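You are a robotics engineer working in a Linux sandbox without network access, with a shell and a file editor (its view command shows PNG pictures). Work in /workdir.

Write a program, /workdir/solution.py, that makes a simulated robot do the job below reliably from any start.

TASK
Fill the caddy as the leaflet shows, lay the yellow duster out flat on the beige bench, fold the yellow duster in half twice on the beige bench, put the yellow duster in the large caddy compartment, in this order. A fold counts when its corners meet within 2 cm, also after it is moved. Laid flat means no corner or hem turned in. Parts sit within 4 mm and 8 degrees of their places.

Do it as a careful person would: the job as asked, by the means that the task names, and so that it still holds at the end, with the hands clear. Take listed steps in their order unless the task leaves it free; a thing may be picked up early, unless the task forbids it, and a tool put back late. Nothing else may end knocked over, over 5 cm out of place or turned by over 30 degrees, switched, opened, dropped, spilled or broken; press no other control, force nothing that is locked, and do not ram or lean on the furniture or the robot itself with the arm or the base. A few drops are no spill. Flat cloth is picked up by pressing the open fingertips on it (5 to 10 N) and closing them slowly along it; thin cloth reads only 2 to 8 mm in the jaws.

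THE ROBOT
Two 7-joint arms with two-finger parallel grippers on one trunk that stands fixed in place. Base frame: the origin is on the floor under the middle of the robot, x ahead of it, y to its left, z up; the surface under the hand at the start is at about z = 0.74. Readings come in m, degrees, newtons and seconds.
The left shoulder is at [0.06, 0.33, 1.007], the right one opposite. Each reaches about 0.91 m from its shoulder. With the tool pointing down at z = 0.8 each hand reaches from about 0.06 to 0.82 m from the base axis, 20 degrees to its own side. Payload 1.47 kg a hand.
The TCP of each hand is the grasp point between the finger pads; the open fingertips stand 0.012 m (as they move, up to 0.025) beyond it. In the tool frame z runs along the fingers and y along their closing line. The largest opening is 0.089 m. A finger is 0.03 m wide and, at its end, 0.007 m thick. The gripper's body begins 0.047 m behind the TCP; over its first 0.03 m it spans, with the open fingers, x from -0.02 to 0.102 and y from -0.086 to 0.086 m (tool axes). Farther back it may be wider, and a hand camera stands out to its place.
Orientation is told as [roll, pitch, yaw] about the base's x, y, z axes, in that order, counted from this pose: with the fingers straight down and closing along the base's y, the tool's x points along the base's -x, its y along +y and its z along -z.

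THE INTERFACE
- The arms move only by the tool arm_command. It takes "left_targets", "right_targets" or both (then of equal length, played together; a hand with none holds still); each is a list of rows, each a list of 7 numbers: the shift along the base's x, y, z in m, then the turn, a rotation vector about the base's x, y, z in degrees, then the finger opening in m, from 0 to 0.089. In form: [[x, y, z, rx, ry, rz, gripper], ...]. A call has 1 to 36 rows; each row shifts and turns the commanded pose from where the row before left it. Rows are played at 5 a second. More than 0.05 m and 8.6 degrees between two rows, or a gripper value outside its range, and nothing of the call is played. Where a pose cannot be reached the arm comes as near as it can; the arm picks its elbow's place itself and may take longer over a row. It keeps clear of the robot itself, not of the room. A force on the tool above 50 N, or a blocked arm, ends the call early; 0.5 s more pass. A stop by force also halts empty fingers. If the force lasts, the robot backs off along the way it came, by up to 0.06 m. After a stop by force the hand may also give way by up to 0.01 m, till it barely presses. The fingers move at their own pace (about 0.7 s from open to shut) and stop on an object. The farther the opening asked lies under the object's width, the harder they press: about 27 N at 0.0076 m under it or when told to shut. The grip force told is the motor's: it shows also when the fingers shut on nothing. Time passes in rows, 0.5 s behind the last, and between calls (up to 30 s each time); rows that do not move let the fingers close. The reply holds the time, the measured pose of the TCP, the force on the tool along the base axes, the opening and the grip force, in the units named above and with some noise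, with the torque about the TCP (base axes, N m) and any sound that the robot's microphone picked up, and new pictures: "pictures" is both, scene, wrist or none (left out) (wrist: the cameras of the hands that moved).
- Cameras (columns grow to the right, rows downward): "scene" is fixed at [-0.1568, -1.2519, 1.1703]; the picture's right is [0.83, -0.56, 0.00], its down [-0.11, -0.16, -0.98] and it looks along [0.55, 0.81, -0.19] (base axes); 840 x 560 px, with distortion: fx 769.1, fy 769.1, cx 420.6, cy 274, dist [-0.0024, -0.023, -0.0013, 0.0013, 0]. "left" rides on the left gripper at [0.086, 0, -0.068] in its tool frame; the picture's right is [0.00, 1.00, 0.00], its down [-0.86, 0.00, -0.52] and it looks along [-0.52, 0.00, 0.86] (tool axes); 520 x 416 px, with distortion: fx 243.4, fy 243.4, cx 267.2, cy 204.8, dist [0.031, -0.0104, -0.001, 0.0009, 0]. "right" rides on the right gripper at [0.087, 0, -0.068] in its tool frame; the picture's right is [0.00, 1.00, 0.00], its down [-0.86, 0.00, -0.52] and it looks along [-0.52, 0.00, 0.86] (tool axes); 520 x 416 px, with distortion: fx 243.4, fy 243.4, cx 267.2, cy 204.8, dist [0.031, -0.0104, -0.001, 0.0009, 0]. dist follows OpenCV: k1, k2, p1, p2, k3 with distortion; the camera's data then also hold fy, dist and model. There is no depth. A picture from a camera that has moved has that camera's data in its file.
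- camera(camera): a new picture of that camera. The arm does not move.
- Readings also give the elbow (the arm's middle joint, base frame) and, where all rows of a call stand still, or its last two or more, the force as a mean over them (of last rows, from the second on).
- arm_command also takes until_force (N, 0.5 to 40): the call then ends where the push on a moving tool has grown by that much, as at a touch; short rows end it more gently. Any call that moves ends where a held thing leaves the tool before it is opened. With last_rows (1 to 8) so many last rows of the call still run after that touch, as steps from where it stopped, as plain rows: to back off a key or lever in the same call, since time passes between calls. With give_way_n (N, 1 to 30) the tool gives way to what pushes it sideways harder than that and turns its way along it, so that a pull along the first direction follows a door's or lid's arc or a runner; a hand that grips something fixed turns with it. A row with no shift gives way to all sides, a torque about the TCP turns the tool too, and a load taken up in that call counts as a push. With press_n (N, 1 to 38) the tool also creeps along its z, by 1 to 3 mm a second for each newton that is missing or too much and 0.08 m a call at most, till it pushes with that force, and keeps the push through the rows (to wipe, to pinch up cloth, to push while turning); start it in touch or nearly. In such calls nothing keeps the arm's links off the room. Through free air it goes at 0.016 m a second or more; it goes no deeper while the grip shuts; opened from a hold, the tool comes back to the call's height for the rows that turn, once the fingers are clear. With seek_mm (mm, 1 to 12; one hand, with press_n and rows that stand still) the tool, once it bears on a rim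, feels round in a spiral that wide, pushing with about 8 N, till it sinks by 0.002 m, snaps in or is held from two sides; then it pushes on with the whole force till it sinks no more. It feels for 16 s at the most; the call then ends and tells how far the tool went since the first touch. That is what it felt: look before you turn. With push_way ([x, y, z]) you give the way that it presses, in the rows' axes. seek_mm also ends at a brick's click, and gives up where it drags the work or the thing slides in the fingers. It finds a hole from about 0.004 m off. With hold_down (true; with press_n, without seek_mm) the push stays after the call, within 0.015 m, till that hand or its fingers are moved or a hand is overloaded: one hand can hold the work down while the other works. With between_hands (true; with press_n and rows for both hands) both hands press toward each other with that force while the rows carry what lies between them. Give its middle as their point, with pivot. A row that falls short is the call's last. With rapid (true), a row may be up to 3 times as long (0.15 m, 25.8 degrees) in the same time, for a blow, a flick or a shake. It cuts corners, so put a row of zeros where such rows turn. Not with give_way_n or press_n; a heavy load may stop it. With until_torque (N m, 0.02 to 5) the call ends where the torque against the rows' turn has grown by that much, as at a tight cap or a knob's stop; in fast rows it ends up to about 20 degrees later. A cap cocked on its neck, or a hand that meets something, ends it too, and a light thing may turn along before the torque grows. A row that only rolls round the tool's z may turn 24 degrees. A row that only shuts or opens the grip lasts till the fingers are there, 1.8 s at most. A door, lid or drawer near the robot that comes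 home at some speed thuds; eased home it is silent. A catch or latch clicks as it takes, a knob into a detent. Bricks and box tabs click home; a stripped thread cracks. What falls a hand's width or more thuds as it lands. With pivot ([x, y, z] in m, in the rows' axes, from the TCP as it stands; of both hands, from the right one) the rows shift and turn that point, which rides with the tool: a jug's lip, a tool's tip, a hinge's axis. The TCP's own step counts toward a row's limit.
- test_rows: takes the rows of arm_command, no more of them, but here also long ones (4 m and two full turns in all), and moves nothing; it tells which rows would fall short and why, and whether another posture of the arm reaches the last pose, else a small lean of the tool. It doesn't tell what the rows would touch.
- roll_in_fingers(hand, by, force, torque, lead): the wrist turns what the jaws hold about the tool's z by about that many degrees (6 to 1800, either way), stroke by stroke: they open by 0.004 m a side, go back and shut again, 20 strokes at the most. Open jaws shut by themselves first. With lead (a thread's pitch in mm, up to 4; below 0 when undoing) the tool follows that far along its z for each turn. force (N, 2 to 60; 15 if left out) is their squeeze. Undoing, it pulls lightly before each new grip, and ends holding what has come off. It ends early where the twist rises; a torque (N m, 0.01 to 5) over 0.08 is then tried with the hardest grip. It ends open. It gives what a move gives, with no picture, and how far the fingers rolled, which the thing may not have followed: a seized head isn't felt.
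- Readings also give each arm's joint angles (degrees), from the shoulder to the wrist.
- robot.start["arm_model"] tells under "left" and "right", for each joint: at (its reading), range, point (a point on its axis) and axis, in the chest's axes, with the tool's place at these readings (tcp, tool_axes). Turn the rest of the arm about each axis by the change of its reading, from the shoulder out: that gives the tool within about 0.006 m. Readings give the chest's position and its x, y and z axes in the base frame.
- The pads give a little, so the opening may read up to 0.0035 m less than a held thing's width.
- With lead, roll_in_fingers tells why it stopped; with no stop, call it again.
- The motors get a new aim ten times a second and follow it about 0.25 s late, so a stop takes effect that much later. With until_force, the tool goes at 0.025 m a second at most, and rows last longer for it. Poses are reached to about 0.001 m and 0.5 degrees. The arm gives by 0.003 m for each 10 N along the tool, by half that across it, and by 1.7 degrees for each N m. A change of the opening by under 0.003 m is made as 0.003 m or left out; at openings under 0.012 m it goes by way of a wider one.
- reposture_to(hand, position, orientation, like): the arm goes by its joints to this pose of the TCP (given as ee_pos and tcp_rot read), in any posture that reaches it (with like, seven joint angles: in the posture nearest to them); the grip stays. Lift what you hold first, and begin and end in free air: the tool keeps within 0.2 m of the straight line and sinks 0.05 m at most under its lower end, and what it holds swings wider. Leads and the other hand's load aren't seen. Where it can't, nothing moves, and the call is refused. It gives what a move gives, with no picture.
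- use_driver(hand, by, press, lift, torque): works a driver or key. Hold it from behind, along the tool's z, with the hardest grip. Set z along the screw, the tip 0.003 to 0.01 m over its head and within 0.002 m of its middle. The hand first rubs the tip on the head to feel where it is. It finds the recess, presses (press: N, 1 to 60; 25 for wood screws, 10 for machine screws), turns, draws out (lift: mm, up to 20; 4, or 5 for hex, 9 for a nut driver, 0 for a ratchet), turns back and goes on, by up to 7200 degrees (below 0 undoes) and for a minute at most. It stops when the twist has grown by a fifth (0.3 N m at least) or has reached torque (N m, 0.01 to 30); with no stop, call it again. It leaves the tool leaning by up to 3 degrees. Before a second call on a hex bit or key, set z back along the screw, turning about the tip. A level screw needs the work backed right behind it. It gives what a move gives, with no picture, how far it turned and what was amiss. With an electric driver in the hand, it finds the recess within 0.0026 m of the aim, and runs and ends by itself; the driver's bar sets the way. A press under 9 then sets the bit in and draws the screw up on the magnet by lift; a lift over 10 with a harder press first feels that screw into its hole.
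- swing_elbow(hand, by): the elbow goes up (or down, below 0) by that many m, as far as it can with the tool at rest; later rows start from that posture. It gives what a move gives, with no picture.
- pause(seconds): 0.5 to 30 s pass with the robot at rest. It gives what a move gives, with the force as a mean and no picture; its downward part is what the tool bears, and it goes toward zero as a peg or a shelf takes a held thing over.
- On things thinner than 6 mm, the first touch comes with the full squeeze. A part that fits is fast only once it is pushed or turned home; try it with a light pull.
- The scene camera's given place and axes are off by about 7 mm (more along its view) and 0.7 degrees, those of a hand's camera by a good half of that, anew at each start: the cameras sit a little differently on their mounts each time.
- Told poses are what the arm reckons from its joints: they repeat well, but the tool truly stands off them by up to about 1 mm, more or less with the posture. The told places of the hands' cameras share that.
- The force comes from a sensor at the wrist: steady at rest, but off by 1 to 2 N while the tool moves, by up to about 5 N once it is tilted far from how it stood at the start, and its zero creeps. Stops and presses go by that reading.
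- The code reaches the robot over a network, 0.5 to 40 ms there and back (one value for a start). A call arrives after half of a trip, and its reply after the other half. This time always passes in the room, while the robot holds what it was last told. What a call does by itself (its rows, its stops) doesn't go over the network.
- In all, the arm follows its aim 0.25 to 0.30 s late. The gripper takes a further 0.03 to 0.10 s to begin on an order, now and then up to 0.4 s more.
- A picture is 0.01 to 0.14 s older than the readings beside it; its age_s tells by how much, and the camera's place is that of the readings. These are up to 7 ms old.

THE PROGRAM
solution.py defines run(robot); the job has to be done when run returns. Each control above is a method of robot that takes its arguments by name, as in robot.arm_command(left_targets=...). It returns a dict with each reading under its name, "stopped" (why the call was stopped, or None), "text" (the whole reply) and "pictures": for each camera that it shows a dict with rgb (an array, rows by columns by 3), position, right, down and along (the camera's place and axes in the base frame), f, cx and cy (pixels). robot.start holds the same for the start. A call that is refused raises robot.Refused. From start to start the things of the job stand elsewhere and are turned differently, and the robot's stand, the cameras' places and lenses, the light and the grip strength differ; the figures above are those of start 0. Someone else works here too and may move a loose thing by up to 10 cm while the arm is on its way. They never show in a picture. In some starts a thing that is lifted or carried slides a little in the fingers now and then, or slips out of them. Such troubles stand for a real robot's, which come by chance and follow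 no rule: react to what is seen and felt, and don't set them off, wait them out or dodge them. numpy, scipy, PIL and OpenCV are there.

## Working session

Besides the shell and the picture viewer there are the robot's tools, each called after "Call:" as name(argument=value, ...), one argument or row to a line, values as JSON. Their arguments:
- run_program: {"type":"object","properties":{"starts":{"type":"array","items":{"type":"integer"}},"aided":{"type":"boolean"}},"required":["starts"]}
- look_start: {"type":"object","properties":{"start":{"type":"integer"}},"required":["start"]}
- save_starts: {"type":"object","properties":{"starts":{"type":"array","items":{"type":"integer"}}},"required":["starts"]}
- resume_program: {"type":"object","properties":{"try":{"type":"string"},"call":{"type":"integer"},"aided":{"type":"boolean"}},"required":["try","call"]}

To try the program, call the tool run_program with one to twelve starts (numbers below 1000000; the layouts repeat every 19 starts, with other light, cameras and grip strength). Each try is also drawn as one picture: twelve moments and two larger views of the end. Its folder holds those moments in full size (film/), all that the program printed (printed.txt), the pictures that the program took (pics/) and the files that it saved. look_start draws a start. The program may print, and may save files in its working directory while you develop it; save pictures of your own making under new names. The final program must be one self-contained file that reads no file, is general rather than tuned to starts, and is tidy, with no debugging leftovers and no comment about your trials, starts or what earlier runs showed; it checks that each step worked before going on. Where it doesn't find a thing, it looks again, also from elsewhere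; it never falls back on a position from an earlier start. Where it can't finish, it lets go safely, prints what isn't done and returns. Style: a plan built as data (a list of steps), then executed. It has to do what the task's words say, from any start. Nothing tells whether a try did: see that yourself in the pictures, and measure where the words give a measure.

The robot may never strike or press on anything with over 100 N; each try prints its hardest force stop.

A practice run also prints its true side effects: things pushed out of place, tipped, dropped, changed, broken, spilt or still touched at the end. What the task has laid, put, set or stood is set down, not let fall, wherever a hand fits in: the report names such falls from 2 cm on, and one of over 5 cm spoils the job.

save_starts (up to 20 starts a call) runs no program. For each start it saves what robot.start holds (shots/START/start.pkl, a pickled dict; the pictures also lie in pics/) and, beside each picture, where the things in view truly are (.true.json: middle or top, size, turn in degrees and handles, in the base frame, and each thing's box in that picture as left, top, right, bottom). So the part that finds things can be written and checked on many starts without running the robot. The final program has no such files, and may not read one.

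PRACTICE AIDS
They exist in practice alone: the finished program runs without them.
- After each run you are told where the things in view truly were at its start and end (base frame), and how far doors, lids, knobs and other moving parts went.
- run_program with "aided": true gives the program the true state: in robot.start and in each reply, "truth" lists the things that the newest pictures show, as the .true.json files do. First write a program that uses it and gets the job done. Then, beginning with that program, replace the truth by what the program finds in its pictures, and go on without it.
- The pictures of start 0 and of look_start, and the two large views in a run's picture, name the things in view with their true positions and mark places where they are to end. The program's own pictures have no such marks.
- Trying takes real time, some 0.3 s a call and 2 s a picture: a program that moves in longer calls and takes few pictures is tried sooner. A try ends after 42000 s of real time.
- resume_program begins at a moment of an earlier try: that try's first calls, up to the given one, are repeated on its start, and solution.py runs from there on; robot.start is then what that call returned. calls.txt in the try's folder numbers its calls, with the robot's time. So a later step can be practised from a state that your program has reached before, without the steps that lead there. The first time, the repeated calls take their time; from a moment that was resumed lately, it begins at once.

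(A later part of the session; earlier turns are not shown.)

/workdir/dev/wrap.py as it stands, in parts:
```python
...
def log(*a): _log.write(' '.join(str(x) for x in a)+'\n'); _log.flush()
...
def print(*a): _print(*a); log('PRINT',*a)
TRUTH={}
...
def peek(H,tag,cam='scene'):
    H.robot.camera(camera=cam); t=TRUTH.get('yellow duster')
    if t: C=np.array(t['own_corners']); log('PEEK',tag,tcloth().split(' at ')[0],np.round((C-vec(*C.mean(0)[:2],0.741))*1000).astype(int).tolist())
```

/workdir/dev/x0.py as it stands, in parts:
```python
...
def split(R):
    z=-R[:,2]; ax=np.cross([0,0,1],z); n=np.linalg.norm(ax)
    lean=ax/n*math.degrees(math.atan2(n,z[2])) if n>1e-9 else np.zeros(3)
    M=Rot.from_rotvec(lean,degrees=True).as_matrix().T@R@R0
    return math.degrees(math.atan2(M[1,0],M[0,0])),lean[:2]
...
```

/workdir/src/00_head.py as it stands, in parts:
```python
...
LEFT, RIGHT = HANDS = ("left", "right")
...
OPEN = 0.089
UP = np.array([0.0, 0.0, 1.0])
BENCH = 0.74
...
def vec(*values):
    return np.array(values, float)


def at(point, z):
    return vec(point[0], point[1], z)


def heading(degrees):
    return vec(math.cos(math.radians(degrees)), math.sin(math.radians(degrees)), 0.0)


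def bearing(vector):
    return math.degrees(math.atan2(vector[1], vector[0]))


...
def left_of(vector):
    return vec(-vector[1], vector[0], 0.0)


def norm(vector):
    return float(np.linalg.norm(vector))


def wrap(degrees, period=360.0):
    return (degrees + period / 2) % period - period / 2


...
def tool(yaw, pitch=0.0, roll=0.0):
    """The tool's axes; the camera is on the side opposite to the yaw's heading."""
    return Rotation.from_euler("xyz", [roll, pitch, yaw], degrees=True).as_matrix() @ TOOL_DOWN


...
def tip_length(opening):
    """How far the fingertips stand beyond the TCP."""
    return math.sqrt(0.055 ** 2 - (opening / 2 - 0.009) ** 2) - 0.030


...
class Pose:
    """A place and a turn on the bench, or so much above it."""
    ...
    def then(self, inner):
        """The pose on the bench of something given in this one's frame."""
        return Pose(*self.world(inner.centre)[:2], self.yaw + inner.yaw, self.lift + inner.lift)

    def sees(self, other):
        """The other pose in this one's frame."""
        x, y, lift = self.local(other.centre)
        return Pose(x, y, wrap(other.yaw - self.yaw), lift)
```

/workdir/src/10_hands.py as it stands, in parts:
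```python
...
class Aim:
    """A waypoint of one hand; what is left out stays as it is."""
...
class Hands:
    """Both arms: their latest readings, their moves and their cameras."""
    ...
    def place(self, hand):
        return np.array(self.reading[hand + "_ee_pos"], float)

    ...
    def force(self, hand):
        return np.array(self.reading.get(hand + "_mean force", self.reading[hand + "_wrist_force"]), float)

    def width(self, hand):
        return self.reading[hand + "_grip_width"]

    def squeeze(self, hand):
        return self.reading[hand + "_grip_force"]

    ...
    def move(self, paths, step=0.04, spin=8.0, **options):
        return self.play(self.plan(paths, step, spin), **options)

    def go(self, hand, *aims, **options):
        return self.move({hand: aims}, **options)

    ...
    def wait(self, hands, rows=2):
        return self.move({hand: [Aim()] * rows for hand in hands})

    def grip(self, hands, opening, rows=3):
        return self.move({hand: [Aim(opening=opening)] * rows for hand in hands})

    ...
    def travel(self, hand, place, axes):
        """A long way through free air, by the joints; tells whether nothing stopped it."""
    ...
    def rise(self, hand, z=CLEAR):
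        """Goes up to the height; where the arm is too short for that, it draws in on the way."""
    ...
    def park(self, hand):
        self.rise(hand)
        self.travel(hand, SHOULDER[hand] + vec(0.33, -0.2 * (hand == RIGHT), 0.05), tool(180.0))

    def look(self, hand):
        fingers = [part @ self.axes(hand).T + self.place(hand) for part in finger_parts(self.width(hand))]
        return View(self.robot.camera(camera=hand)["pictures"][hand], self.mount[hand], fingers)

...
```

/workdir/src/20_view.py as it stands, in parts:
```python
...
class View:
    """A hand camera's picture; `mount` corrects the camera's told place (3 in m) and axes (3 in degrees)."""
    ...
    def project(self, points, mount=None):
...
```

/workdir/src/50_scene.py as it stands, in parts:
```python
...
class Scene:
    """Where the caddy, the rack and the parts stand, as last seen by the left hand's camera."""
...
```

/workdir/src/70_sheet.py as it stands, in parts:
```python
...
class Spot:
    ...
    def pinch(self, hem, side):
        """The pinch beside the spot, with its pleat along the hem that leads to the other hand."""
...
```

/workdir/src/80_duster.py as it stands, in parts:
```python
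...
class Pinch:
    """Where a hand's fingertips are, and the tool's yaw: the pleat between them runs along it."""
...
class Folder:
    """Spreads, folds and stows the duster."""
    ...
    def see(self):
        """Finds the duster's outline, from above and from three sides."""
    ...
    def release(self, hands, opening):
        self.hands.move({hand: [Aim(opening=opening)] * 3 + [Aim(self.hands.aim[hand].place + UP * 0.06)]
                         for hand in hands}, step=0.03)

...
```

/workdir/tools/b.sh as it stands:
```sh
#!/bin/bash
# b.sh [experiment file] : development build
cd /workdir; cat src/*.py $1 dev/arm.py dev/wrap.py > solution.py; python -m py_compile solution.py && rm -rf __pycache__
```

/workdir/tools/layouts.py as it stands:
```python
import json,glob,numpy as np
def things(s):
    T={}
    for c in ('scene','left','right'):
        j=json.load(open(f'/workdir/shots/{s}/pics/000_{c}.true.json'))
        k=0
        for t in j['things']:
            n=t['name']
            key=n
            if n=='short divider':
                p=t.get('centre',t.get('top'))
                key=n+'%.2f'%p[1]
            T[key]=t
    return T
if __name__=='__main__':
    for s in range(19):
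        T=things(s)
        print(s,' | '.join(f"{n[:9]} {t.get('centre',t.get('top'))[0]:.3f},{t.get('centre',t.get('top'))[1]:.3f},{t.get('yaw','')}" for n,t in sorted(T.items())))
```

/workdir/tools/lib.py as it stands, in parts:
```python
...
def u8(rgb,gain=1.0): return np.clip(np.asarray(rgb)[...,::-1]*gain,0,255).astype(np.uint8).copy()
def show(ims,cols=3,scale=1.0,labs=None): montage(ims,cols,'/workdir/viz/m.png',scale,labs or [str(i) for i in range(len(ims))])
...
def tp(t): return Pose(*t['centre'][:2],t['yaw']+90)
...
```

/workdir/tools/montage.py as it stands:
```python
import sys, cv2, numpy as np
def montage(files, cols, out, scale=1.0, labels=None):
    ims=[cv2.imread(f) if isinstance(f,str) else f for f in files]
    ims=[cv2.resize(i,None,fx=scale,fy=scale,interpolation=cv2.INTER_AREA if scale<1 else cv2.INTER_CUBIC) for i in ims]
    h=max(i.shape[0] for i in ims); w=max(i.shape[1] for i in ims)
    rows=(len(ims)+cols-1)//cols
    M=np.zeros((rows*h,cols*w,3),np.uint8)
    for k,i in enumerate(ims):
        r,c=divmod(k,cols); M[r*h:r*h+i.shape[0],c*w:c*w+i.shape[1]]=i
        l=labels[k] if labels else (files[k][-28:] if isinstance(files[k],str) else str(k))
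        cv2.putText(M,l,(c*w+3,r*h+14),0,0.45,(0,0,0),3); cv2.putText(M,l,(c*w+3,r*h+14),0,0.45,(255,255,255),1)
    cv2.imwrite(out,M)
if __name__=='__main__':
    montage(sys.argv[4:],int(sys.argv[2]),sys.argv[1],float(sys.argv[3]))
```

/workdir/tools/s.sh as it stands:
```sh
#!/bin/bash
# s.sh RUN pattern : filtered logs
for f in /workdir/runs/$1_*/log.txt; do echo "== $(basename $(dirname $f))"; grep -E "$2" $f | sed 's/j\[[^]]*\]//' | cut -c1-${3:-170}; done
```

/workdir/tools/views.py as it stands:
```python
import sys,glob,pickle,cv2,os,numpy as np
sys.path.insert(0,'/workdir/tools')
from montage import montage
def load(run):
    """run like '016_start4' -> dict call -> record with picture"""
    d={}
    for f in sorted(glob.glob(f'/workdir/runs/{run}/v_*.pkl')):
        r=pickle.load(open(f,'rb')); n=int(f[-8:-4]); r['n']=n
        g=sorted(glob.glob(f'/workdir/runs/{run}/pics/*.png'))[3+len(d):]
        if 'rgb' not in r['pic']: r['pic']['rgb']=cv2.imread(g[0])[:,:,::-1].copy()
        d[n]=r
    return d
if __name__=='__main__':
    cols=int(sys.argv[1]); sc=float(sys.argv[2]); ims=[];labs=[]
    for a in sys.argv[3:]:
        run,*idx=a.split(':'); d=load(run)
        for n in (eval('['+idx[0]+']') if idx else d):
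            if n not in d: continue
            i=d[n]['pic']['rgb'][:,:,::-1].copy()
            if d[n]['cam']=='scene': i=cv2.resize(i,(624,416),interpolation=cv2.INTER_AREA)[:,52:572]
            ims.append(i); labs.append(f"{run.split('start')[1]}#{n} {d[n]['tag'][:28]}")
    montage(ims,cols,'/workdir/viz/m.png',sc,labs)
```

View /workdir/viz/m.png

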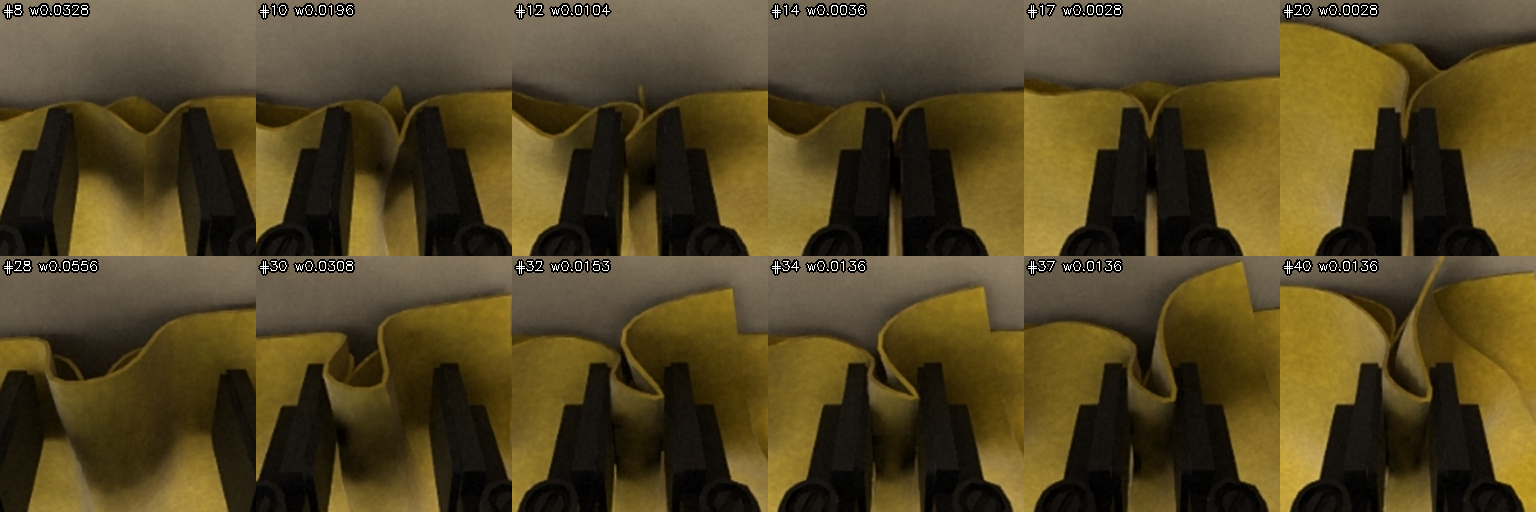

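```bash
cd /workdir && cat > dev/r.py <<'E'
def tsheet():
    return np.array(TRUTH['yellow duster']['own_corners'])
def kite(tip,phi,d,side=1):
    """tool aim with the kite's diagonal phi from vertical, laid along heading d"""
    u=heading(d)*math.sin(math.radians(phi))+UP*math.cos(math.radians(phi))
    e=(side*left_of(heading(d))-u)/math.sqrt(2)
    R=tool(bearing(-e),-math.degrees(math.asin(-e[2])))
    return Aim(tip-R[:,2]*tip_length(0),R)
def run(robot):
    H=Hands(robot); S=Scene(H); F=Folder(H,S)
    S.obstacles=lambda skip=None:np.array([[5.,5,5]])
    C=tsheet(); c=C.mean(0); H.park(RIGHT)
    p=Pinch(vec(c[0]+0.135,c[1],BENCH),0)
    F.pinch({LEFT:p},0.05); peek(H,'pinched')
    L=0.186; end=vec(0.5,0.15,BENCH)
    top=end+vec(0,-L-0.11,L+0.025); R=kite(top,0,90).axes
    H.go(LEFT,Aim(H.aim[LEFT].place+vec(-0.01,0,0.08)),Aim(*[getattr(kite(top,0,90),k) for k in('place','axes')]),step=0.02,spin=5); H.wait([LEFT],3); peek(H,'hang')
    H.go(LEFT,*[kite(end+vec(0,-b,z),phi,90) for b,z,phi in [(L+0.05,L-0.015,5),(L,L-0.035,15),(L-0.06,L-0.07,30)]],step=0.015,spin=5); peek(H,'mid')
    H.go(LEFT,*[kite(end+vec(0,-b,z),phi,90) for b,z,phi in [(0.03,0.035,70),(0,0.01,90)]],step=0.015,spin=5); peek(H,'laid')
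    F.release([LEFT],0.02); F.centre=end-vec(0,0.08,0); F.see(); peek(H,'free')
E
tools/b.sh dev/r.py
cat > tools/both.py <<'E'
# both.py RUN : scene crops and the last four 'see' pictures round the duster
exec(open('/workdir/tools/lib.py').read())
ims=[];labs=[]
for run in sys.argv[1:]:
    d=load(run); sees=[r['n'] for r in d.values() if 'see' in r['tag'].split('<')][-4:]
    for r in d.values():
        t=[t for t in r['truth'] or [] if t['name']=='yellow duster']
        if not t or (r['cam']!='scene' and r['n'] not in sees[::2]): continue
        v=View(r['pic'],np.zeros(6),[]); c=np.array(t[0]['centre']); cx,cy=v.project(c); im=r['pic']['rgb'][:,:,::-1]
        x0,y0=min(max(int(cx)-90,0),im.shape[1]-180),min(max(int(cy)-85,0),im.shape[0]-170)
        ims.append(cv2.resize(im[y0:y0+170,x0:x0+180],None,fx=1.5,fy=1.5,interpolation=cv2.INTER_CUBIC)); labs.append(f"{run[:3]}#{r['n']}")
montage(ims,min(len(ims),6),'/workdir/viz/m.png',1.0,labs)
E
```

```text
(no output)
```

Call:
resume_program(
  try="027_start1",
  call=93,
  aided=true,
)

```text
start 1: the program ran to its end; ended at 227 s after 30 calls; force stops 0; side effects: none; picture: runs/034_start1/film.png
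truly, at the start (base frame, m): caddy middle [0.52, 0.41, 0.765], turned -90.0 degrees; long divider middle [0.344, 0.41, 0.765], turned -90.0 degrees; short divider middle [0.379, 0.476, 0.765], turned -90.0 degrees; short divider middle [0.379, 0.344, 0.765], turned -90.0 degrees; glass spray bottle middle [0.267, 0.348, 0.816], turned -33.0 degrees; cream cleaner bottle middle [0.355, 0.6, 0.811], turned -24.0 degrees; pink sponge middle [0.293, 0.475, 0.77], turned -78.0 degrees; yellow duster middle [0.482, -0.068, 0.754], its own corners [[0.515, 0.018, 0.741], [0.594, -0.031, 0.745], [0.425, -0.22, 0.741], [0.361, 0.004, 0.741]], 40% lying open; beige bench top [0.53, -0.28, 0.74], turned -90.0 degrees; large caddy compartment top [0.52, 0.464, 0.743], turned -90.0 degrees; leaflet middle [0.734, 0.41, 0.873], turned -90.0 degrees
truly, at the end (base frame, m): caddy middle [0.52, 0.41, 0.765], turned -90.0 degrees; long divider middle [0.344, 0.41, 0.765], turned -90.0 degrees; short divider middle [0.379, 0.476, 0.765], turned -90.0 degrees; short divider middle [0.379, 0.344, 0.765], turned -90.0 degrees; glass spray bottle middle [0.267, 0.348, 0.816], turned -33.0 degrees; cream cleaner bottle middle [0.355, 0.6, 0.811], turned -24.0 degrees; pink sponge middle [0.293, 0.475, 0.77], turned -78.0 degrees; yellow duster middle [0.498, 0.068, 0.751], its own corners [[0.508, -0.025, 0.741], [0.505, -0.036, 0.746], [0.517, -0.039, 0.741], [0.553, 0.007, 0.741]], 26% lying open; beige bench top [0.53, -0.28, 0.74], turned -90.0 degrees; large caddy compartment top [0.52, 0.464, 0.743], turned -90.0 degrees
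```

```bash
cd /workdir && tools/s.sh '034' 'PEEK|PINCH|Error|SEE|out of reach' 170; python tools/both.py 034_start1
```

```text
== 034_start1
PINCH [0.0043] [array([ 1.8, -1.1, -0.9])]
PEEK pinched open 0.47 top 0.76 gaps [297, 7, 294, 9, 302, 289] [[2, 152, 2], [-2, -145, 5], [-4, -150, 0], [5, 144, 0]]
PEEK hang open 0.13 top 0.966 gaps [40, 20, 45, 38, 27, 58] [[-5, 17, 17], [-19, -19, 19], [-8, -8, 8], [31, 10, 24]]
PEEK mid open 0.19 top 0.875 gaps [50, 16, 64, 22, 50, 67] [[2, 22, 0], [-19, -23, 2], [-4, -28, 0], [22, 30, 0]]
PEEK laid open 0.25 top 0.768 gaps [12, 14, 57, 54, 16, 63] [[-13, -2, 0], [-16, -12, 5], [-3, -15, 0], [30, 30, 0]]
SEE 0.217 True 0.0104 [151. 128. 135. 146.] [16. 10. 16. 18.] open 0.26 top 0.775 gaps [12, 13, 58, 55, 17, 65] at [ 0.521 -0.023] z [0, 5, 0, 0]
PEEK free open 0.26 top 0.775 gaps [12, 13, 58, 55, 17, 65] [[-13, -2, 0], [-16, -13, 5], [-4, -16, 0], [32, 30, 0]]
```

View /workdir/viz/m.png

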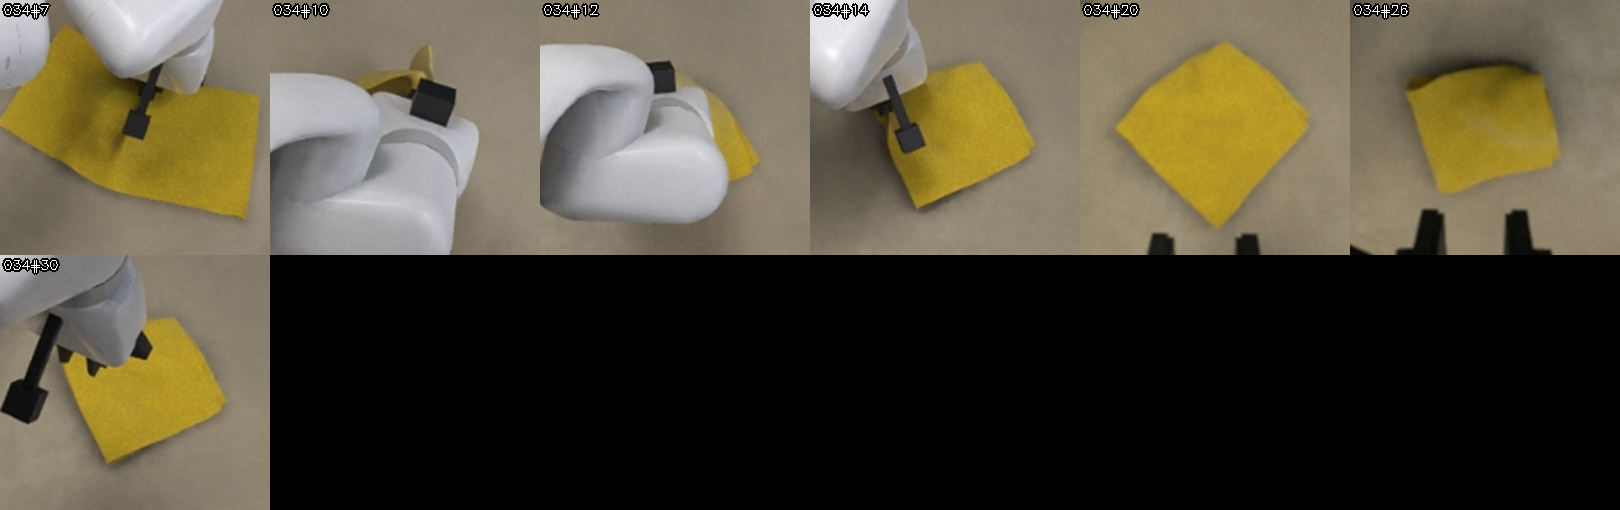

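```bash
cd /workdir && python - <<'E'
s=open('dev/r.py').read()
s=s[:s.index("    L=0.186;")]+'''    L=0.203; end=vec(0.48,0.2,BENCH)
    top=end+vec(0,-L-0.17,L+0.012)
    H.go(LEFT,Aim(H.aim[LEFT].place+vec(-0.01,0,0.08)),step=0.02)
    for k in range(4):
        if k: H.go(LEFT,*[kite(end+vec(0,-b,z),phi,90) for b,z,phi in [(0.03,0.06,60),(0.15,0.19,10)]],step=0.02,spin=6)
        H.go(LEFT,kite(top,0,90),step=0.02,spin=5); H.wait([LEFT],3); peek(H,'hang')
        if k in(0,2):
            H.travel(RIGHT,vec(0.5,-0.42,0.93),tool(90,-25)); H.wait([RIGHT],1); H.look(RIGHT)
        H.go(LEFT,*[kite(end+vec(0,-b,z),phi,90) for b,z,phi in [(L+0.1,L-0.012,3),(L+0.04,L-0.035,10),(L-0.03,L-0.065,25)]],step=0.015,spin=5); peek(H,'mid')
        H.go(LEFT,*[kite(end+vec(0,-b,z),phi,90) for b,z,phi in [(0.04,0.035,70),(0,0.01,90)]],step=0.015,spin=5); peek(H,'laid')
    F.release([LEFT],0.02); F.centre=end-vec(0,0.08,0); F.see(); peek(H,'free')
'''
open('dev/r.py','w').write(s)
E
tools/b.sh dev/r.py
```

```text
(no output)
```

Call:
resume_program(
  try="027_start1",
  call=93,
  aided=true,
)

```text
start 1: the program ran to its end; ended at 284 s after 62 calls; force stops 0; side effects: none; picture: runs/035_start1/film.png
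truly, at the start (base frame, m): caddy middle [0.52, 0.41, 0.765], turned -90.0 degrees; long divider middle [0.344, 0.41, 0.765], turned -90.0 degrees; short divider middle [0.379, 0.476, 0.765], turned -90.0 degrees; short divider middle [0.379, 0.344, 0.765], turned -90.0 degrees; glass spray bottle middle [0.267, 0.348, 0.816], turned -33.0 degrees; cream cleaner bottle middle [0.355, 0.6, 0.811], turned -24.0 degrees; pink sponge middle [0.293, 0.475, 0.77], turned -78.0 degrees; yellow duster middle [0.482, -0.068, 0.754], its own corners [[0.515, 0.018, 0.741], [0.594, -0.031, 0.745], [0.425, -0.22, 0.741], [0.361, 0.004, 0.741]], 40% lying open; beige bench top [0.53, -0.28, 0.74], turned -90.0 degrees; large caddy compartment top [0.52, 0.464, 0.743], turned -90.0 degrees; leaflet middle [0.734, 0.41, 0.873], turned -90.0 degrees
truly, at the end (base frame, m): caddy middle [0.52, 0.41, 0.765], turned -90.0 degrees; long divider middle [0.344, 0.41, 0.765], turned -90.0 degrees; short divider middle [0.379, 0.476, 0.765], turned -90.0 degrees; short divider middle [0.379, 0.344, 0.765], turned -90.0 degrees; glass spray bottle middle [0.267, 0.348, 0.816], turned -33.0 degrees; pink sponge middle [0.293, 0.475, 0.77], turned -78.0 degrees; yellow duster middle [0.483, 0.119, 0.752], its own corners [[0.471, 0.031, 0.741], [0.463, 0.021, 0.746], [0.495, 0.014, 0.741], [0.545, 0.039, 0.743]], 28% lying open; beige bench top [0.53, -0.28, 0.74], turned -90.0 degrees; large caddy compartment top [0.52, 0.464, 0.743], turned -90.0 degrees
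```

```bash
cd /workdir && tools/s.sh '035' 'PEEK|PINCH|Error|SEE|out of reach' 170; python - <<'E'
exec(open('/workdir/tools/lib.py').read())
d=load('035_start1')
show([u8(r['pic']['rgb'],1.2) for r in d.values() if r['cam']=='right'],2,1.2)
E
```

```text
== 035_start1
PINCH [0.0048] [array([ 1.9, -1.7, -0.9])]
PEEK pinched open 0.47 top 0.76 gaps [297, 7, 295, 8, 302, 290] [[2, 152, 2], [-2, -146, 5], [-3, -150, 0], [4, 145, 0]]
PEEK hang open 0.14 top 0.975 gaps [38, 31, 38, 39, 19, 62] [[-7, 14, 26], [-23, -20, 29], [-1, -2, 17], [31, 10, 33]]
PEEK mid open 0.18 top 0.898 gaps [61, 28, 52, 37, 55, 73] [[-3, 31, 0], [-29, -24, 4], [-1, -24, 0], [31, 17, 0]]
PEEK laid open 0.27 top 0.768 gaps [17, 25, 52, 58, 23, 72] [[-16, 2, 0], [-23, -13, 5], [2, -13, 0], [37, 26, 3]]
PEEK hang open 0.14 top 0.975 gaps [43, 32, 58, 53, 36, 82] [[-13, 15, 24], [-27, -24, 29], [2, -17, 18], [38, 25, 35]]
PEEK mid open 0.16 top 0.898 gaps [25, 29, 70, 73, 38, 88] [[-22, 7, 0], [-26, -18, 3], [3, -22, 0], [46, 33, 3]]
PEEK laid open 0.26 top 0.768 gaps [13, 31, 59, 76, 32, 82] [[-24, -4, 0], [-23, -16, 5], [7, -13, 0], [41, 34, 3]]
PEEK hang open 0.14 top 0.975 gaps [33, 34, 52, 70, 40, 80] [[-22, 17, 24], [-29, -15, 28], [4, -13, 20], [46, 12, 39]]
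PEEK mid open 0.17 top 0.896 gaps [25, 34, 57, 84, 48, 85] [[-32, 11, 0], [-27, -13, 4], [7, -17, 0], [52, 18, 3]]
PEEK laid open 0.27 top 0.77 gaps [12, 33, 53, 80, 38, 79] [[-29, 0, 0], [-25, -10, 6], [7, -12, 0], [47, 23, 5]]
PEEK hang open 0.14 top 0.973 gaps [37, 34, 54, 70, 36, 83] [[-19, 19, 24], [-31, -16, 29], [1, -11, 20], [48, 7, 40]]
PEEK mid open 0.17 top 0.895 gaps [22, 31, 62, 79, 39, 86] [[-26, 10, 0], [-28, -12, 3], [2, -17, 0], [52, 19, 3]]
PEEK laid open 0.26 top 0.772 gaps [13, 34, 55, 75, 30, 84] [[-23, 4, 0], [-30, -6, 5], [3, -12, 0], [51, 14, 0]]
SEE 0.237 True 0.0127 [170. 125. 143. 152.] [15. 10. 14. 17.] open 0.28 top 0.773 gaps [14, 33, 56, 74, 29, 84] at [0.493 0.026] z [0, 5, 0, 2]
PEEK free open 0.28 top 0.773 gaps [14, 33, 56, 74, 29, 84] [[-22, 5, 0], [-30, -5, 5], [2, -12, 0], [52, 13, 2]]
```

View /workdir/viz/m.png

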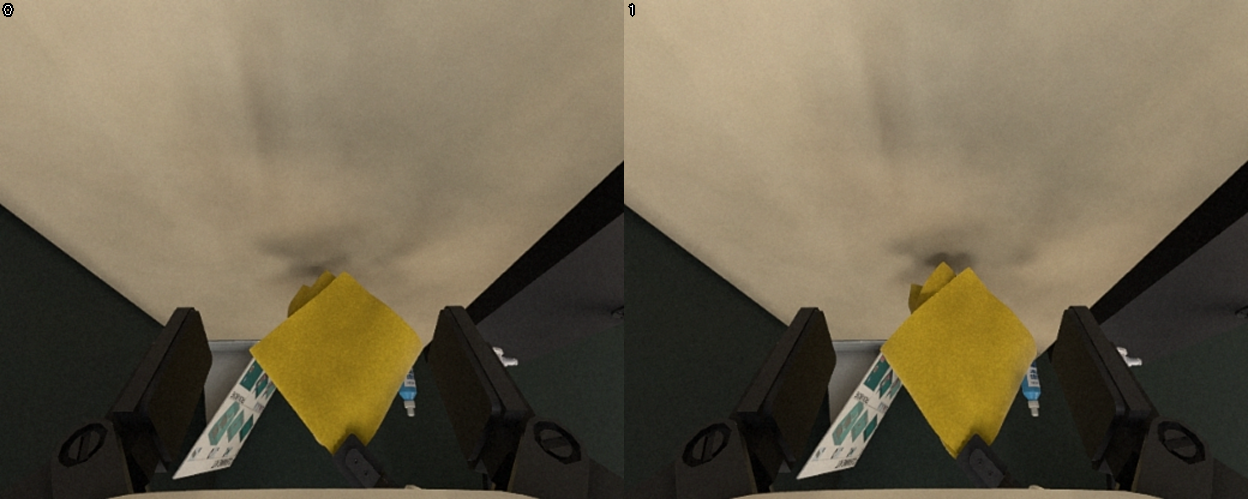

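```bash
cd /workdir && cat > dev/r.py <<'E'
def tsheet():
    return np.array(TRUTH['yellow duster']['own_corners'])
def tipaim(tip,R,opening=None): return Aim(tip-R[:,2]*tip_length(0),R,opening)
def run(robot):
    H=Hands(robot); S=Scene(H); F=Folder(H,S)
    S.obstacles=lambda skip=None:np.array([[5.,5,5]])
    C=tsheet(); c=C.mean(0); H.park(RIGHT)
    p=vec(c[0]+0.133,c[1],BENCH); q=vec(c[0]+0.022,c[1],BENCH); RL,RR=tool(180),tool(0,-25)
    F.pinch({LEFT:Pinch(p,180)},0.05)
    a=tipaim(q+vec(-0.045,0,0.15),RR); H.travel(RIGHT,a.place,a.axes); H.grip([RIGHT],0.07); H.look(RIGHT)
    for h in (0.025,0.045):
        H.go(LEFT,tipaim(p+UP*h,RL),Aim(),step=0.01); H.look(RIGHT)
    peek(H,'tent')
    H.go(RIGHT,tipaim(q+vec(-0.01,0,0.06),RR),tipaim(q+UP*0.014,RR),Aim(),step=0.02); H.look(RIGHT)
    H.grip([RIGHT],0.0,6); H.look(RIGHT); log('PINCH',H.width(LEFT),H.width(RIGHT),H.squeeze(RIGHT)); peek(H,'grip')
    L=0.139; d=heading(90); end=vec(-0.02,0.24,0)
    def both(offs,**k): return H.move({LEFT:[tipaim(p+o,RL) for o in offs],RIGHT:[tipaim(q+o-UP*min(0.031,o[2]-0.012),RR) for o in offs]},**k)
    cur=[(L+0.111,L+0.014),(L+0.051,L-0.011),(L,L-0.027),(L-0.039,L-0.049),(0.03,0.04),(0,0.02)]
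    offs=[end-d*b+UP*z for b,z in cur]
    both([UP*0.1,offs[0],offs[0]],step=0.02); peek(H,'hang'); H.look(RIGHT); log('PINCH',H.width(LEFT),H.width(RIGHT))
    both(offs[1:],step=0.015); peek(H,'laid')
    F.release(HANDS,0.03)
    H.move({h:[Aim(H.aim[h].place+vec(s*0.05,0,0.1))] for h,s in zip(HANDS,(1,-1))})
    F.centre=(p+q)/2+end-0.06*d; F.see(); peek(H,'free')
E
tools/b.sh dev/r.py
```

```text
(no output)
```

Call:
resume_program(
  try="027_start1",
  call=93,
  aided=true,
)

```text
start 1: the program ran to its end; ended at 235 s after 42 calls; force stops 0; side effects: none; picture: runs/036_start1/film.png
truly, at the start (base frame, m): caddy middle [0.52, 0.41, 0.765], turned -90.0 degrees; long divider middle [0.344, 0.41, 0.765], turned -90.0 degrees; short divider middle [0.379, 0.476, 0.765], turned -90.0 degrees; short divider middle [0.379, 0.344, 0.765], turned -90.0 degrees; glass spray bottle middle [0.267, 0.348, 0.816], turned -33.0 degrees; cream cleaner bottle middle [0.355, 0.6, 0.811], turned -24.0 degrees; pink sponge middle [0.293, 0.475, 0.77], turned -78.0 degrees; yellow duster middle [0.482, -0.068, 0.754], its own corners [[0.515, 0.018, 0.741], [0.594, -0.031, 0.745], [0.425, -0.22, 0.741], [0.361, 0.004, 0.741]], 40% lying open; beige bench top [0.53, -0.28, 0.74], turned -90.0 degrees; large caddy compartment top [0.52, 0.464, 0.743], turned -90.0 degrees; leaflet middle [0.734, 0.41, 0.873], turned -90.0 degrees
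truly, at the end (base frame, m): caddy middle [0.52, 0.41, 0.765], turned -90.0 degrees; long divider middle [0.344, 0.41, 0.765], turned -90.0 degrees; short divider middle [0.379, 0.476, 0.765], turned -90.0 degrees; short divider middle [0.379, 0.344, 0.765], turned -90.0 degrees; glass spray bottle middle [0.267, 0.348, 0.816], turned -33.0 degrees; cream cleaner bottle middle [0.355, 0.6, 0.811], turned -24.0 degrees; pink sponge middle [0.293, 0.475, 0.77], turned -78.0 degrees; yellow duster middle [0.515, 0.086, 0.751], its own corners [[0.44, 0.045, 0.741], [0.441, 0.012, 0.745], [0.471, -0.02, 0.741], [0.506, 0.046, 0.741]], 28% lying open; beige bench top [0.53, -0.28, 0.74], turned -90.0 degrees; large caddy compartment top [0.52, 0.464, 0.743], turned -90.0 degrees
```

```bash
cd /workdir && tools/s.sh '036' 'PEEK|PINCH|Error|SEE|out of reach' 170; cat > tools/hand.py <<'E'
# hand.py cols RUN[:k,k] : middle crops of the hand pictures
exec(open('/workdir/tools/lib.py').read())
ims=[];labs=[]
for run in sys.argv[2:]:
    run,*idx=run.split(':')
    rs=[r for r in load(run).values() if r['cam']!='scene']
    for k,r in enumerate(rs):
        if idx and k not in eval('['+idx[0]+']'): continue
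        ims.append(u8(r['pic']['rgb'][90:340,107:427],1.15)); labs.append(f"{run[:3]}#{r['n']} k{k} w{r['reading'].get(r['cam']+'_grip_width')}")
montage(ims,int(sys.argv[1]),'/workdir/viz/m.png',1.0,labs)
E
python tools/hand.py 5 036_start1
```

```text
== 036_start1
PINCH [0.0048] [array([ 2. , -1.3, -0.9])]
PEEK tent open 0.44 top 0.804 gaps [283, 7, 281, 8, 288, 276] [[0, 145, 2], [0, -138, 5], [-2, -144, 0], [2, 138, 0]]
PINCH 0.0024 0.0032 2.5
PEEK grip open 0.41 top 0.804 gaps [261, 13, 267, 7, 272, 256] [[-5, 134, 2], [4, -126, 6], [4, -138, 0], [-2, 130, 0]]
PEEK hang open 0.13 top 0.912 gaps [65, 41, 103, 39, 100, 80] [[-21, 37, 0], [-12, -27, 2], [17, -56, 0], [17, 47, 0]]
PINCH 0.0024 0.0032
PEEK laid open 0.26 top 0.785 gaps [32, 45, 73, 66, 72, 73] [[-25, 24, 0], [-24, -8, 4], [7, -41, 0], [41, 24, 0]]
SEE 0.236 True 0.0134 [128. 137. 144. 179.] [ 9. 14. 17. 14.] open 0.28 top 0.777 gaps [33, 44, 75, 66, 72, 73] at [0.464 0.021] z [0, 4, 0, 0]
PEEK free open 0.28 top 0.777 gaps [33, 44, 75, 66, 72, 73] [[-24, 24, 0], [-23, -9, 4], [7, -41, 0], [42, 25, 0]]
```

View /workdir/viz/m.png

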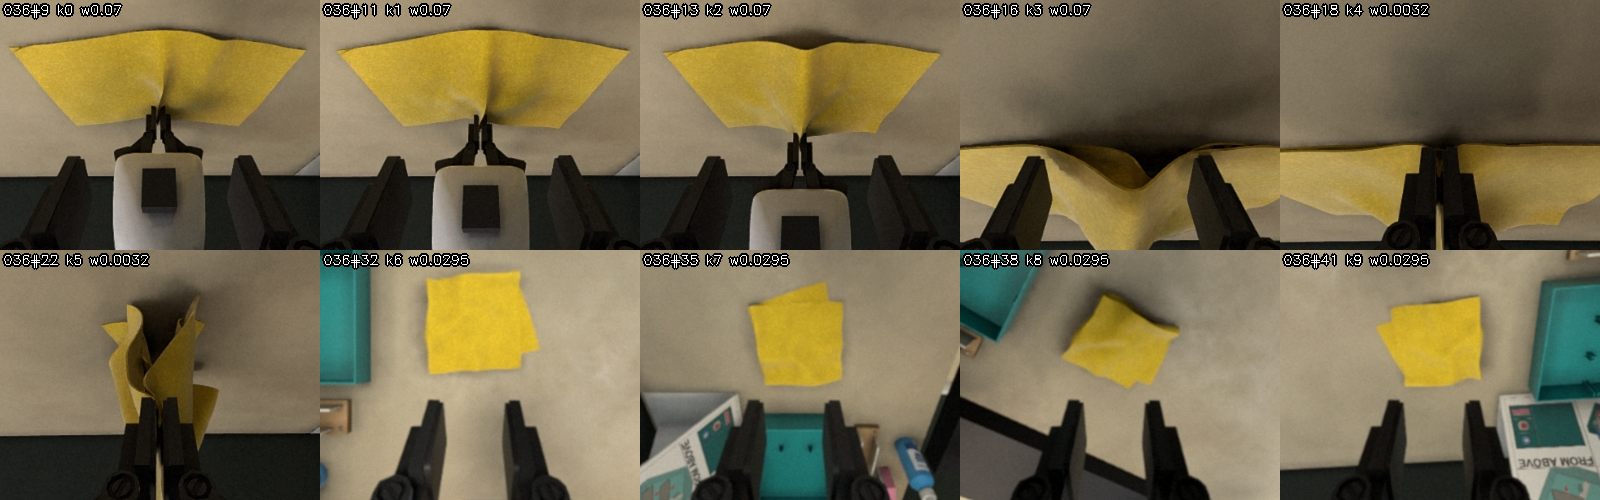

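```bash
cd /workdir && cat > dev/r.py <<'E'
INSET,OPENING=0.065,0.065
def tsheet():
    return np.array(TRUTH['yellow duster']['own_corners'])
def tipaim(tip,R,opening=None): return Aim(tip-R[:,2]*tip_length(0),R,opening)
def run(robot):
    H=Hands(robot); S=Scene(H); F=Folder(H,S)
    S.obstacles=lambda skip=None:np.array([[5.,5,5]])
    C=tsheet(); c=C.mean(0); H.park(RIGHT)
    p=vec(c[0]+INSET,c[1]+0.0015,BENCH); RL=tool(0)
    F.pinch({LEFT:Pinch(p,0)},OPENING); H.look(LEFT); peek(H,'pinched')
    H.go(LEFT,tipaim(p+UP*0.04,RL),Aim(),step=0.01); H.look(LEFT); log('PINCH',H.width(LEFT))
    L=0.162-OPENING/2; d=heading(90); end=vec(-0.02,0.24,0)
    cur=[(L+0.111,L+0.014),(L+0.051,L-0.011),(L,L-0.027),(L-0.039,L-0.049),(0.02,0.025),(0,0.01)]
    offs=[end-d*b+UP*z for b,z in cur]
    H.go(LEFT,*[tipaim(p+o,RL) for o in (UP*0.1,offs[0],offs[0])],step=0.02); peek(H,'hang'); H.look(LEFT); log('PINCH',H.width(LEFT))
    H.go(LEFT,*[tipaim(p+o,RL) for o in offs[1:]],step=0.015); peek(H,'laid')
    F.release([LEFT],0.03)
    F.centre=p+end-0.06*d; F.see(); peek(H,'free')
E
tools/b.sh dev/r.py
```

```text
(no output)
```

Call:
resume_program(
  try="027_start1",
  call=93,
  aided=true,
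)

```text
start 1: the program ran to its end; ended at 222 s after 31 calls; force stops 0; side effects: none; picture: runs/037_start1/film.png
truly, at the start (base frame, m): caddy middle [0.52, 0.41, 0.765], turned -90.0 degrees; long divider middle [0.344, 0.41, 0.765], turned -90.0 degrees; short divider middle [0.379, 0.476, 0.765], turned -90.0 degrees; short divider middle [0.379, 0.344, 0.765], turned -90.0 degrees; glass spray bottle middle [0.267, 0.348, 0.816], turned -33.0 degrees; cream cleaner bottle middle [0.355, 0.6, 0.811], turned -24.0 degrees; pink sponge middle [0.293, 0.475, 0.77], turned -78.0 degrees; yellow duster middle [0.482, -0.068, 0.754], its own corners [[0.515, 0.018, 0.741], [0.594, -0.031, 0.745], [0.425, -0.22, 0.741], [0.361, 0.004, 0.741]], 40% lying open; beige bench top [0.53, -0.28, 0.74], turned -90.0 degrees; large caddy compartment top [0.52, 0.464, 0.743], turned -90.0 degrees; leaflet middle [0.734, 0.41, 0.873], turned -90.0 degrees
truly, at the end (base frame, m): caddy middle [0.52, 0.41, 0.765], turned -90.0 degrees; long divider middle [0.344, 0.41, 0.765], turned -90.0 degrees; short divider middle [0.379, 0.476, 0.765], turned -90.0 degrees; short divider middle [0.379, 0.344, 0.765], turned -90.0 degrees; glass spray bottle middle [0.267, 0.348, 0.816], turned -33.0 degrees; cream cleaner bottle middle [0.355, 0.6, 0.811], turned -24.0 degrees; pink sponge middle [0.293, 0.475, 0.77], turned -78.0 degrees; yellow duster middle [0.493, 0.087, 0.747], its own corners [[0.407, 0.03, 0.741], [0.434, 0.03, 0.751], [0.426, 0.007, 0.742], [0.42, 0.02, 0.742]], 26% lying open; beige bench top [0.53, -0.28, 0.74], turned -90.0 degrees; large caddy compartment top [0.52, 0.464, 0.743], turned -90.0 degrees
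```

```bash
cd /workdir && tools/s.sh '037' 'PEEK|PINCH|Error|SEE|out of reach' 170; python tools/hand.py 5 037_start1:0,1,2,3,5
```

```text
== 037_start1
PINCH [0.0043] [array([ 2.1, -1.4,  2.2])]
PEEK pinched open 0.43 top 0.78 gaps [248, 25, 265, 9, 272, 241] [[-8, 132, 2], [7, -116, 6], [3, -140, 0], [-2, 125, 0]]
PINCH 0.0043
PEEK hang open 0.1 top 0.907 gaps [60, 24, 29, 20, 48, 42] [[-17, 26, 19], [18, -22, 24], [2, -16, 7], [-4, 12, 12]]
PINCH 0.0043
PEEK laid open 0.23 top 0.78 gaps [30, 26, 15, 16, 30, 20] [[-15, 8, 0], [13, 8, 10], [4, -15, 1], [-2, -1, 1]]
SEE 0.231 True 0.0129 [142. 143. 144. 149.] [ 8. 15. 14. 14.] open 0.26 top 0.782 gaps [29, 26, 14, 16, 30, 19] at [0.422 0.022] z [0, 10, 1, 1]
PEEK free open 0.26 top 0.782 gaps [29, 26, 14, 16, 30, 19] [[-15, 8, 0], [12, 8, 10], [4, -15, 1], [-2, -2, 1]]
```

View /workdir/viz/m.png

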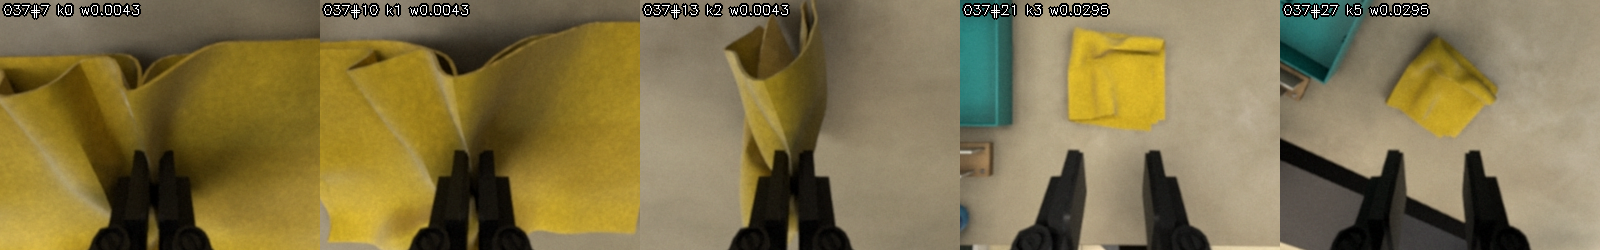

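```bash
cd /workdir && python - <<'E'
exec(open('/workdir/tools/lib.py').read())
for s in range(19):
    T=layout(s); r=tp(T['long divider']).then(Pose(0.0175,0,0)); b=T['beige bench']
    print(s,round(r.x-0.1315,3),round(r.y,2),round(wrap(r.yaw)),T['caddy']['centre'][:2],{k:v for k,v in b.items() if k in('top','size','yaw')})
H=type('R',(),{})(); H.start=pickle.load(open('shots/1/start.pkl','rb')); H=Hands(H)
a=H.arm[LEFT]; print(np.linalg.norm(np.diff(a.points,axis=0),axis=1), H.robot.start['arm_model']['left']['range'])
E
cat > dev/r.py <<'E'
def tsheet():
    return np.array(TRUTH['yellow duster']['own_corners'])
def run(robot):
    H=Hands(robot); S=Scene(H); F=Folder(H,S)
    C=tsheet(); c=C.mean(0); H.park(RIGHT)
    p=vec(c[0]+0.07,c[1],BENCH); h=LEFT
    H.rise(h); H.travel(h,at(p,0.9),tool(180)); H.grip([h],OPEN)
    H.go(h,Aim(at(p,BENCH+0.008+tip_length(OPEN))),step=0.03)
    for f,dx in ((2,0.06),(5,0.06),(9,0.06)):
        H.move({h:[Aim()]*4},press_n=f)
        H.move({h:[Aim(H.aim[h].place+vec(-dx,0,0))]},press_n=f,step=0.006); peek(H,f'drag{f} '+str(tsheet().mean(0)))
        log('AT',tsheet().mean(0),H.place(h),H.force(h))
    H.look(h); H.rise(h); H.look(h)
E
tools/b.sh dev/r.py
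```

```text
0 0.38 0.26 0 [0.663, 0.255] {'top': [0.68, -0.43, 0.74], 'size': [1.91, 0.6], 'yaw': -90.0}
1 0.23 0.41 0 [0.52, 0.41] {'top': [0.53, -0.28, 0.74], 'size': [1.91, 0.6], 'yaw': -90.0}
2 0.38 0.46 0 [0.67, 0.46] {'top': [0.68, -0.23, 0.74], 'size': [1.91, 0.6], 'yaw': -90.0}
3 0.28 0.46 0 [0.561, 0.49] {'top': [0.58, -0.23, 0.74], 'size': [1.91, 0.6], 'yaw': -90.0}
4 0.33 0.36 0 [0.615, 0.353] {'top': [0.63, -0.33, 0.74], 'size': [1.91, 0.6], 'yaw': -90.0}
5 0.43 0.41 0 [0.708, 0.44] {'top': [0.73, -0.28, 0.74], 'size': [1.91, 0.6], 'yaw': -90.0}
6 0.23 0.31 0 [0.516, 0.277] {'top': [0.53, -0.38, 0.74], 'size': [1.91, 0.6], 'yaw': -90.0}
7 0.38 0.36 0 [0.65, 0.412] {'top': [0.68, -0.33, 0.74], 'size': [1.91, 0.6], 'yaw': -90.0}
8 0.43 0.41 0 [0.72, 0.41] {'top': [0.73, -0.28, 0.74], 'size': [1.91, 0.6], 'yaw': -90.0}
9 0.28 0.36 0 [0.562, 0.346] {'top': [0.58, -0.33, 0.74], 'size': [1.91, 0.6], 'yaw': -90.0}
10 0.43 0.41 0 [0.712, 0.426] {'top': [0.73, -0.28, 0.74], 'size': [1.91, 0.6], 'yaw': -90.0}
11 0.33 0.41 0 [0.62, 0.41] {'top': [0.63, -0.28, 0.74], 'size': [1.91, 0.6], 'yaw': -90.0}
12 0.38 0.36 0 [0.67, 0.36] {'top': [0.68, -0.33, 0.74], 'size': [1.91, 0.6], 'yaw': -90.0}
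13 0.28 0.46 0 [0.57, 0.46] {'top': [0.58, -0.23, 0.74], 'size': [1.91, 0.6], 'yaw': -90.0}
14 0.23 0.46 0 [0.52, 0.46] {'top': [0.53, -0.23, 0.74], 'size': [1.91, 0.6], 'yaw': -90.0}
15 0.33 0.41 0 [0.62, 0.41] {'top': [0.63, -0.28, 0.74], 'size': [1.91, 0.6], 'yaw': -90.0}
16 0.23 0.51 0 [0.52, 0.51] {'top': [0.53, -0.18, 0.74], 'size': [1.91, 0.6], 'yaw': -90.0}
17 0.23 0.36 0 [0.513, 0.381] {'top': [0.53, -0.33, 0.74], 'size': [1.91, 0.6], 'yaw': -90.0}
18 0.38 0.36 0 [0.66, 0.4] {'top': [0.68, -0.33, 0.74], 'size': [1.91, 0.6], 'yaw': -90.0}
[0.     0.293  0.0526 0.3511 0.     0.1232 0.1498] [[-175.0, 175.0], [-116.0, 118.0], [-175.0, 175.0], [-3.0, 181.0], [-175.0, 175.0], [-95.0, 178.0], [-175.0, 175.0]]
```

Call:
resume_program(
  try="027_start1",
  call=93,
  aided=true,
)

```text
start 1: the program ran to its end; ended at 198 s after 18 calls; force stops 0; side effects: none; picture: runs/038_start1/film.png
truly, at the start (base frame, m): caddy middle [0.52, 0.41, 0.765], turned -90.0 degrees; long divider middle [0.344, 0.41, 0.765], turned -90.0 degrees; short divider middle [0.379, 0.476, 0.765], turned -90.0 degrees; short divider middle [0.379, 0.344, 0.765], turned -90.0 degrees; glass spray bottle middle [0.267, 0.348, 0.816], turned -33.0 degrees; cream cleaner bottle middle [0.355, 0.6, 0.811], turned -24.0 degrees; pink sponge middle [0.293, 0.475, 0.77], turned -78.0 degrees; yellow duster middle [0.482, -0.068, 0.754], its own corners [[0.515, 0.018, 0.741], [0.594, -0.031, 0.745], [0.425, -0.22, 0.741], [0.361, 0.004, 0.741]], 40% lying open; beige bench top [0.53, -0.28, 0.74], turned -90.0 degrees; large caddy compartment top [0.52, 0.464, 0.743], turned -90.0 degrees; leaflet middle [0.734, 0.41, 0.873], turned -90.0 degrees
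truly, at the end (base frame, m): caddy middle [0.52, 0.41, 0.765], turned -90.0 degrees; long divider middle [0.344, 0.41, 0.765], turned -90.0 degrees; glass spray bottle middle [0.267, 0.348, 0.816], turned -33.0 degrees; cream cleaner bottle middle [0.355, 0.6, 0.811], turned -24.0 degrees; yellow duster middle [0.357, -0.099, 0.743], its own corners [[0.287, 0.056, 0.743], [0.285, -0.247, 0.747], [0.286, -0.252, 0.741], [0.293, 0.048, 0.741]], 52% lying open; beige bench top [0.53, -0.28, 0.74], turned -90.0 degrees; large caddy compartment top [0.52, 0.464, 0.743], turned -90.0 degrees
```

```bash
cd /workdir && tools/s.sh '038' 'PEEK|^AT|Error|SEE|out of reach' 190
```

```text
== 038_start1
PEEK drag2 [ 0.4073 -0.0975  0.743 ] open 0.53 top 0.757 gaps [305, 8, 303, 9, 310, 298] [[0, 156, 2], [-2, -150, 6], [-2, -154, 0], [5, 148, 0]]
AT [ 0.4073 -0.0975  0.743 ] [ 0.4549 -0.0979  0.754 ] [1.  0.  2.6]
PEEK drag5 [ 0.3483 -0.0978  0.743 ] open 0.52 top 0.757 gaps [305, 8, 304, 9, 311, 298] [[0, 156, 2], [-2, -149, 6], [-2, -155, 0], [5, 149, 0]]
AT [ 0.3483 -0.0978  0.743 ] [ 0.3962 -0.0981  0.754 ] [ 1.8 -0.3  5.1]
PEEK drag9 [ 0.289  -0.0995  0.743 ] open 0.51 top 0.758 gaps [297, 8, 295, 9, 302, 290] [[-1, 152, 2], [-2, -146, 6], [-2, -150, 0], [5, 145, 0]]
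AT [ 0.289  -0.0995  0.743 ] [ 0.3371 -0.0997  0.7516] [ 2.  -0.4  7.3]
```

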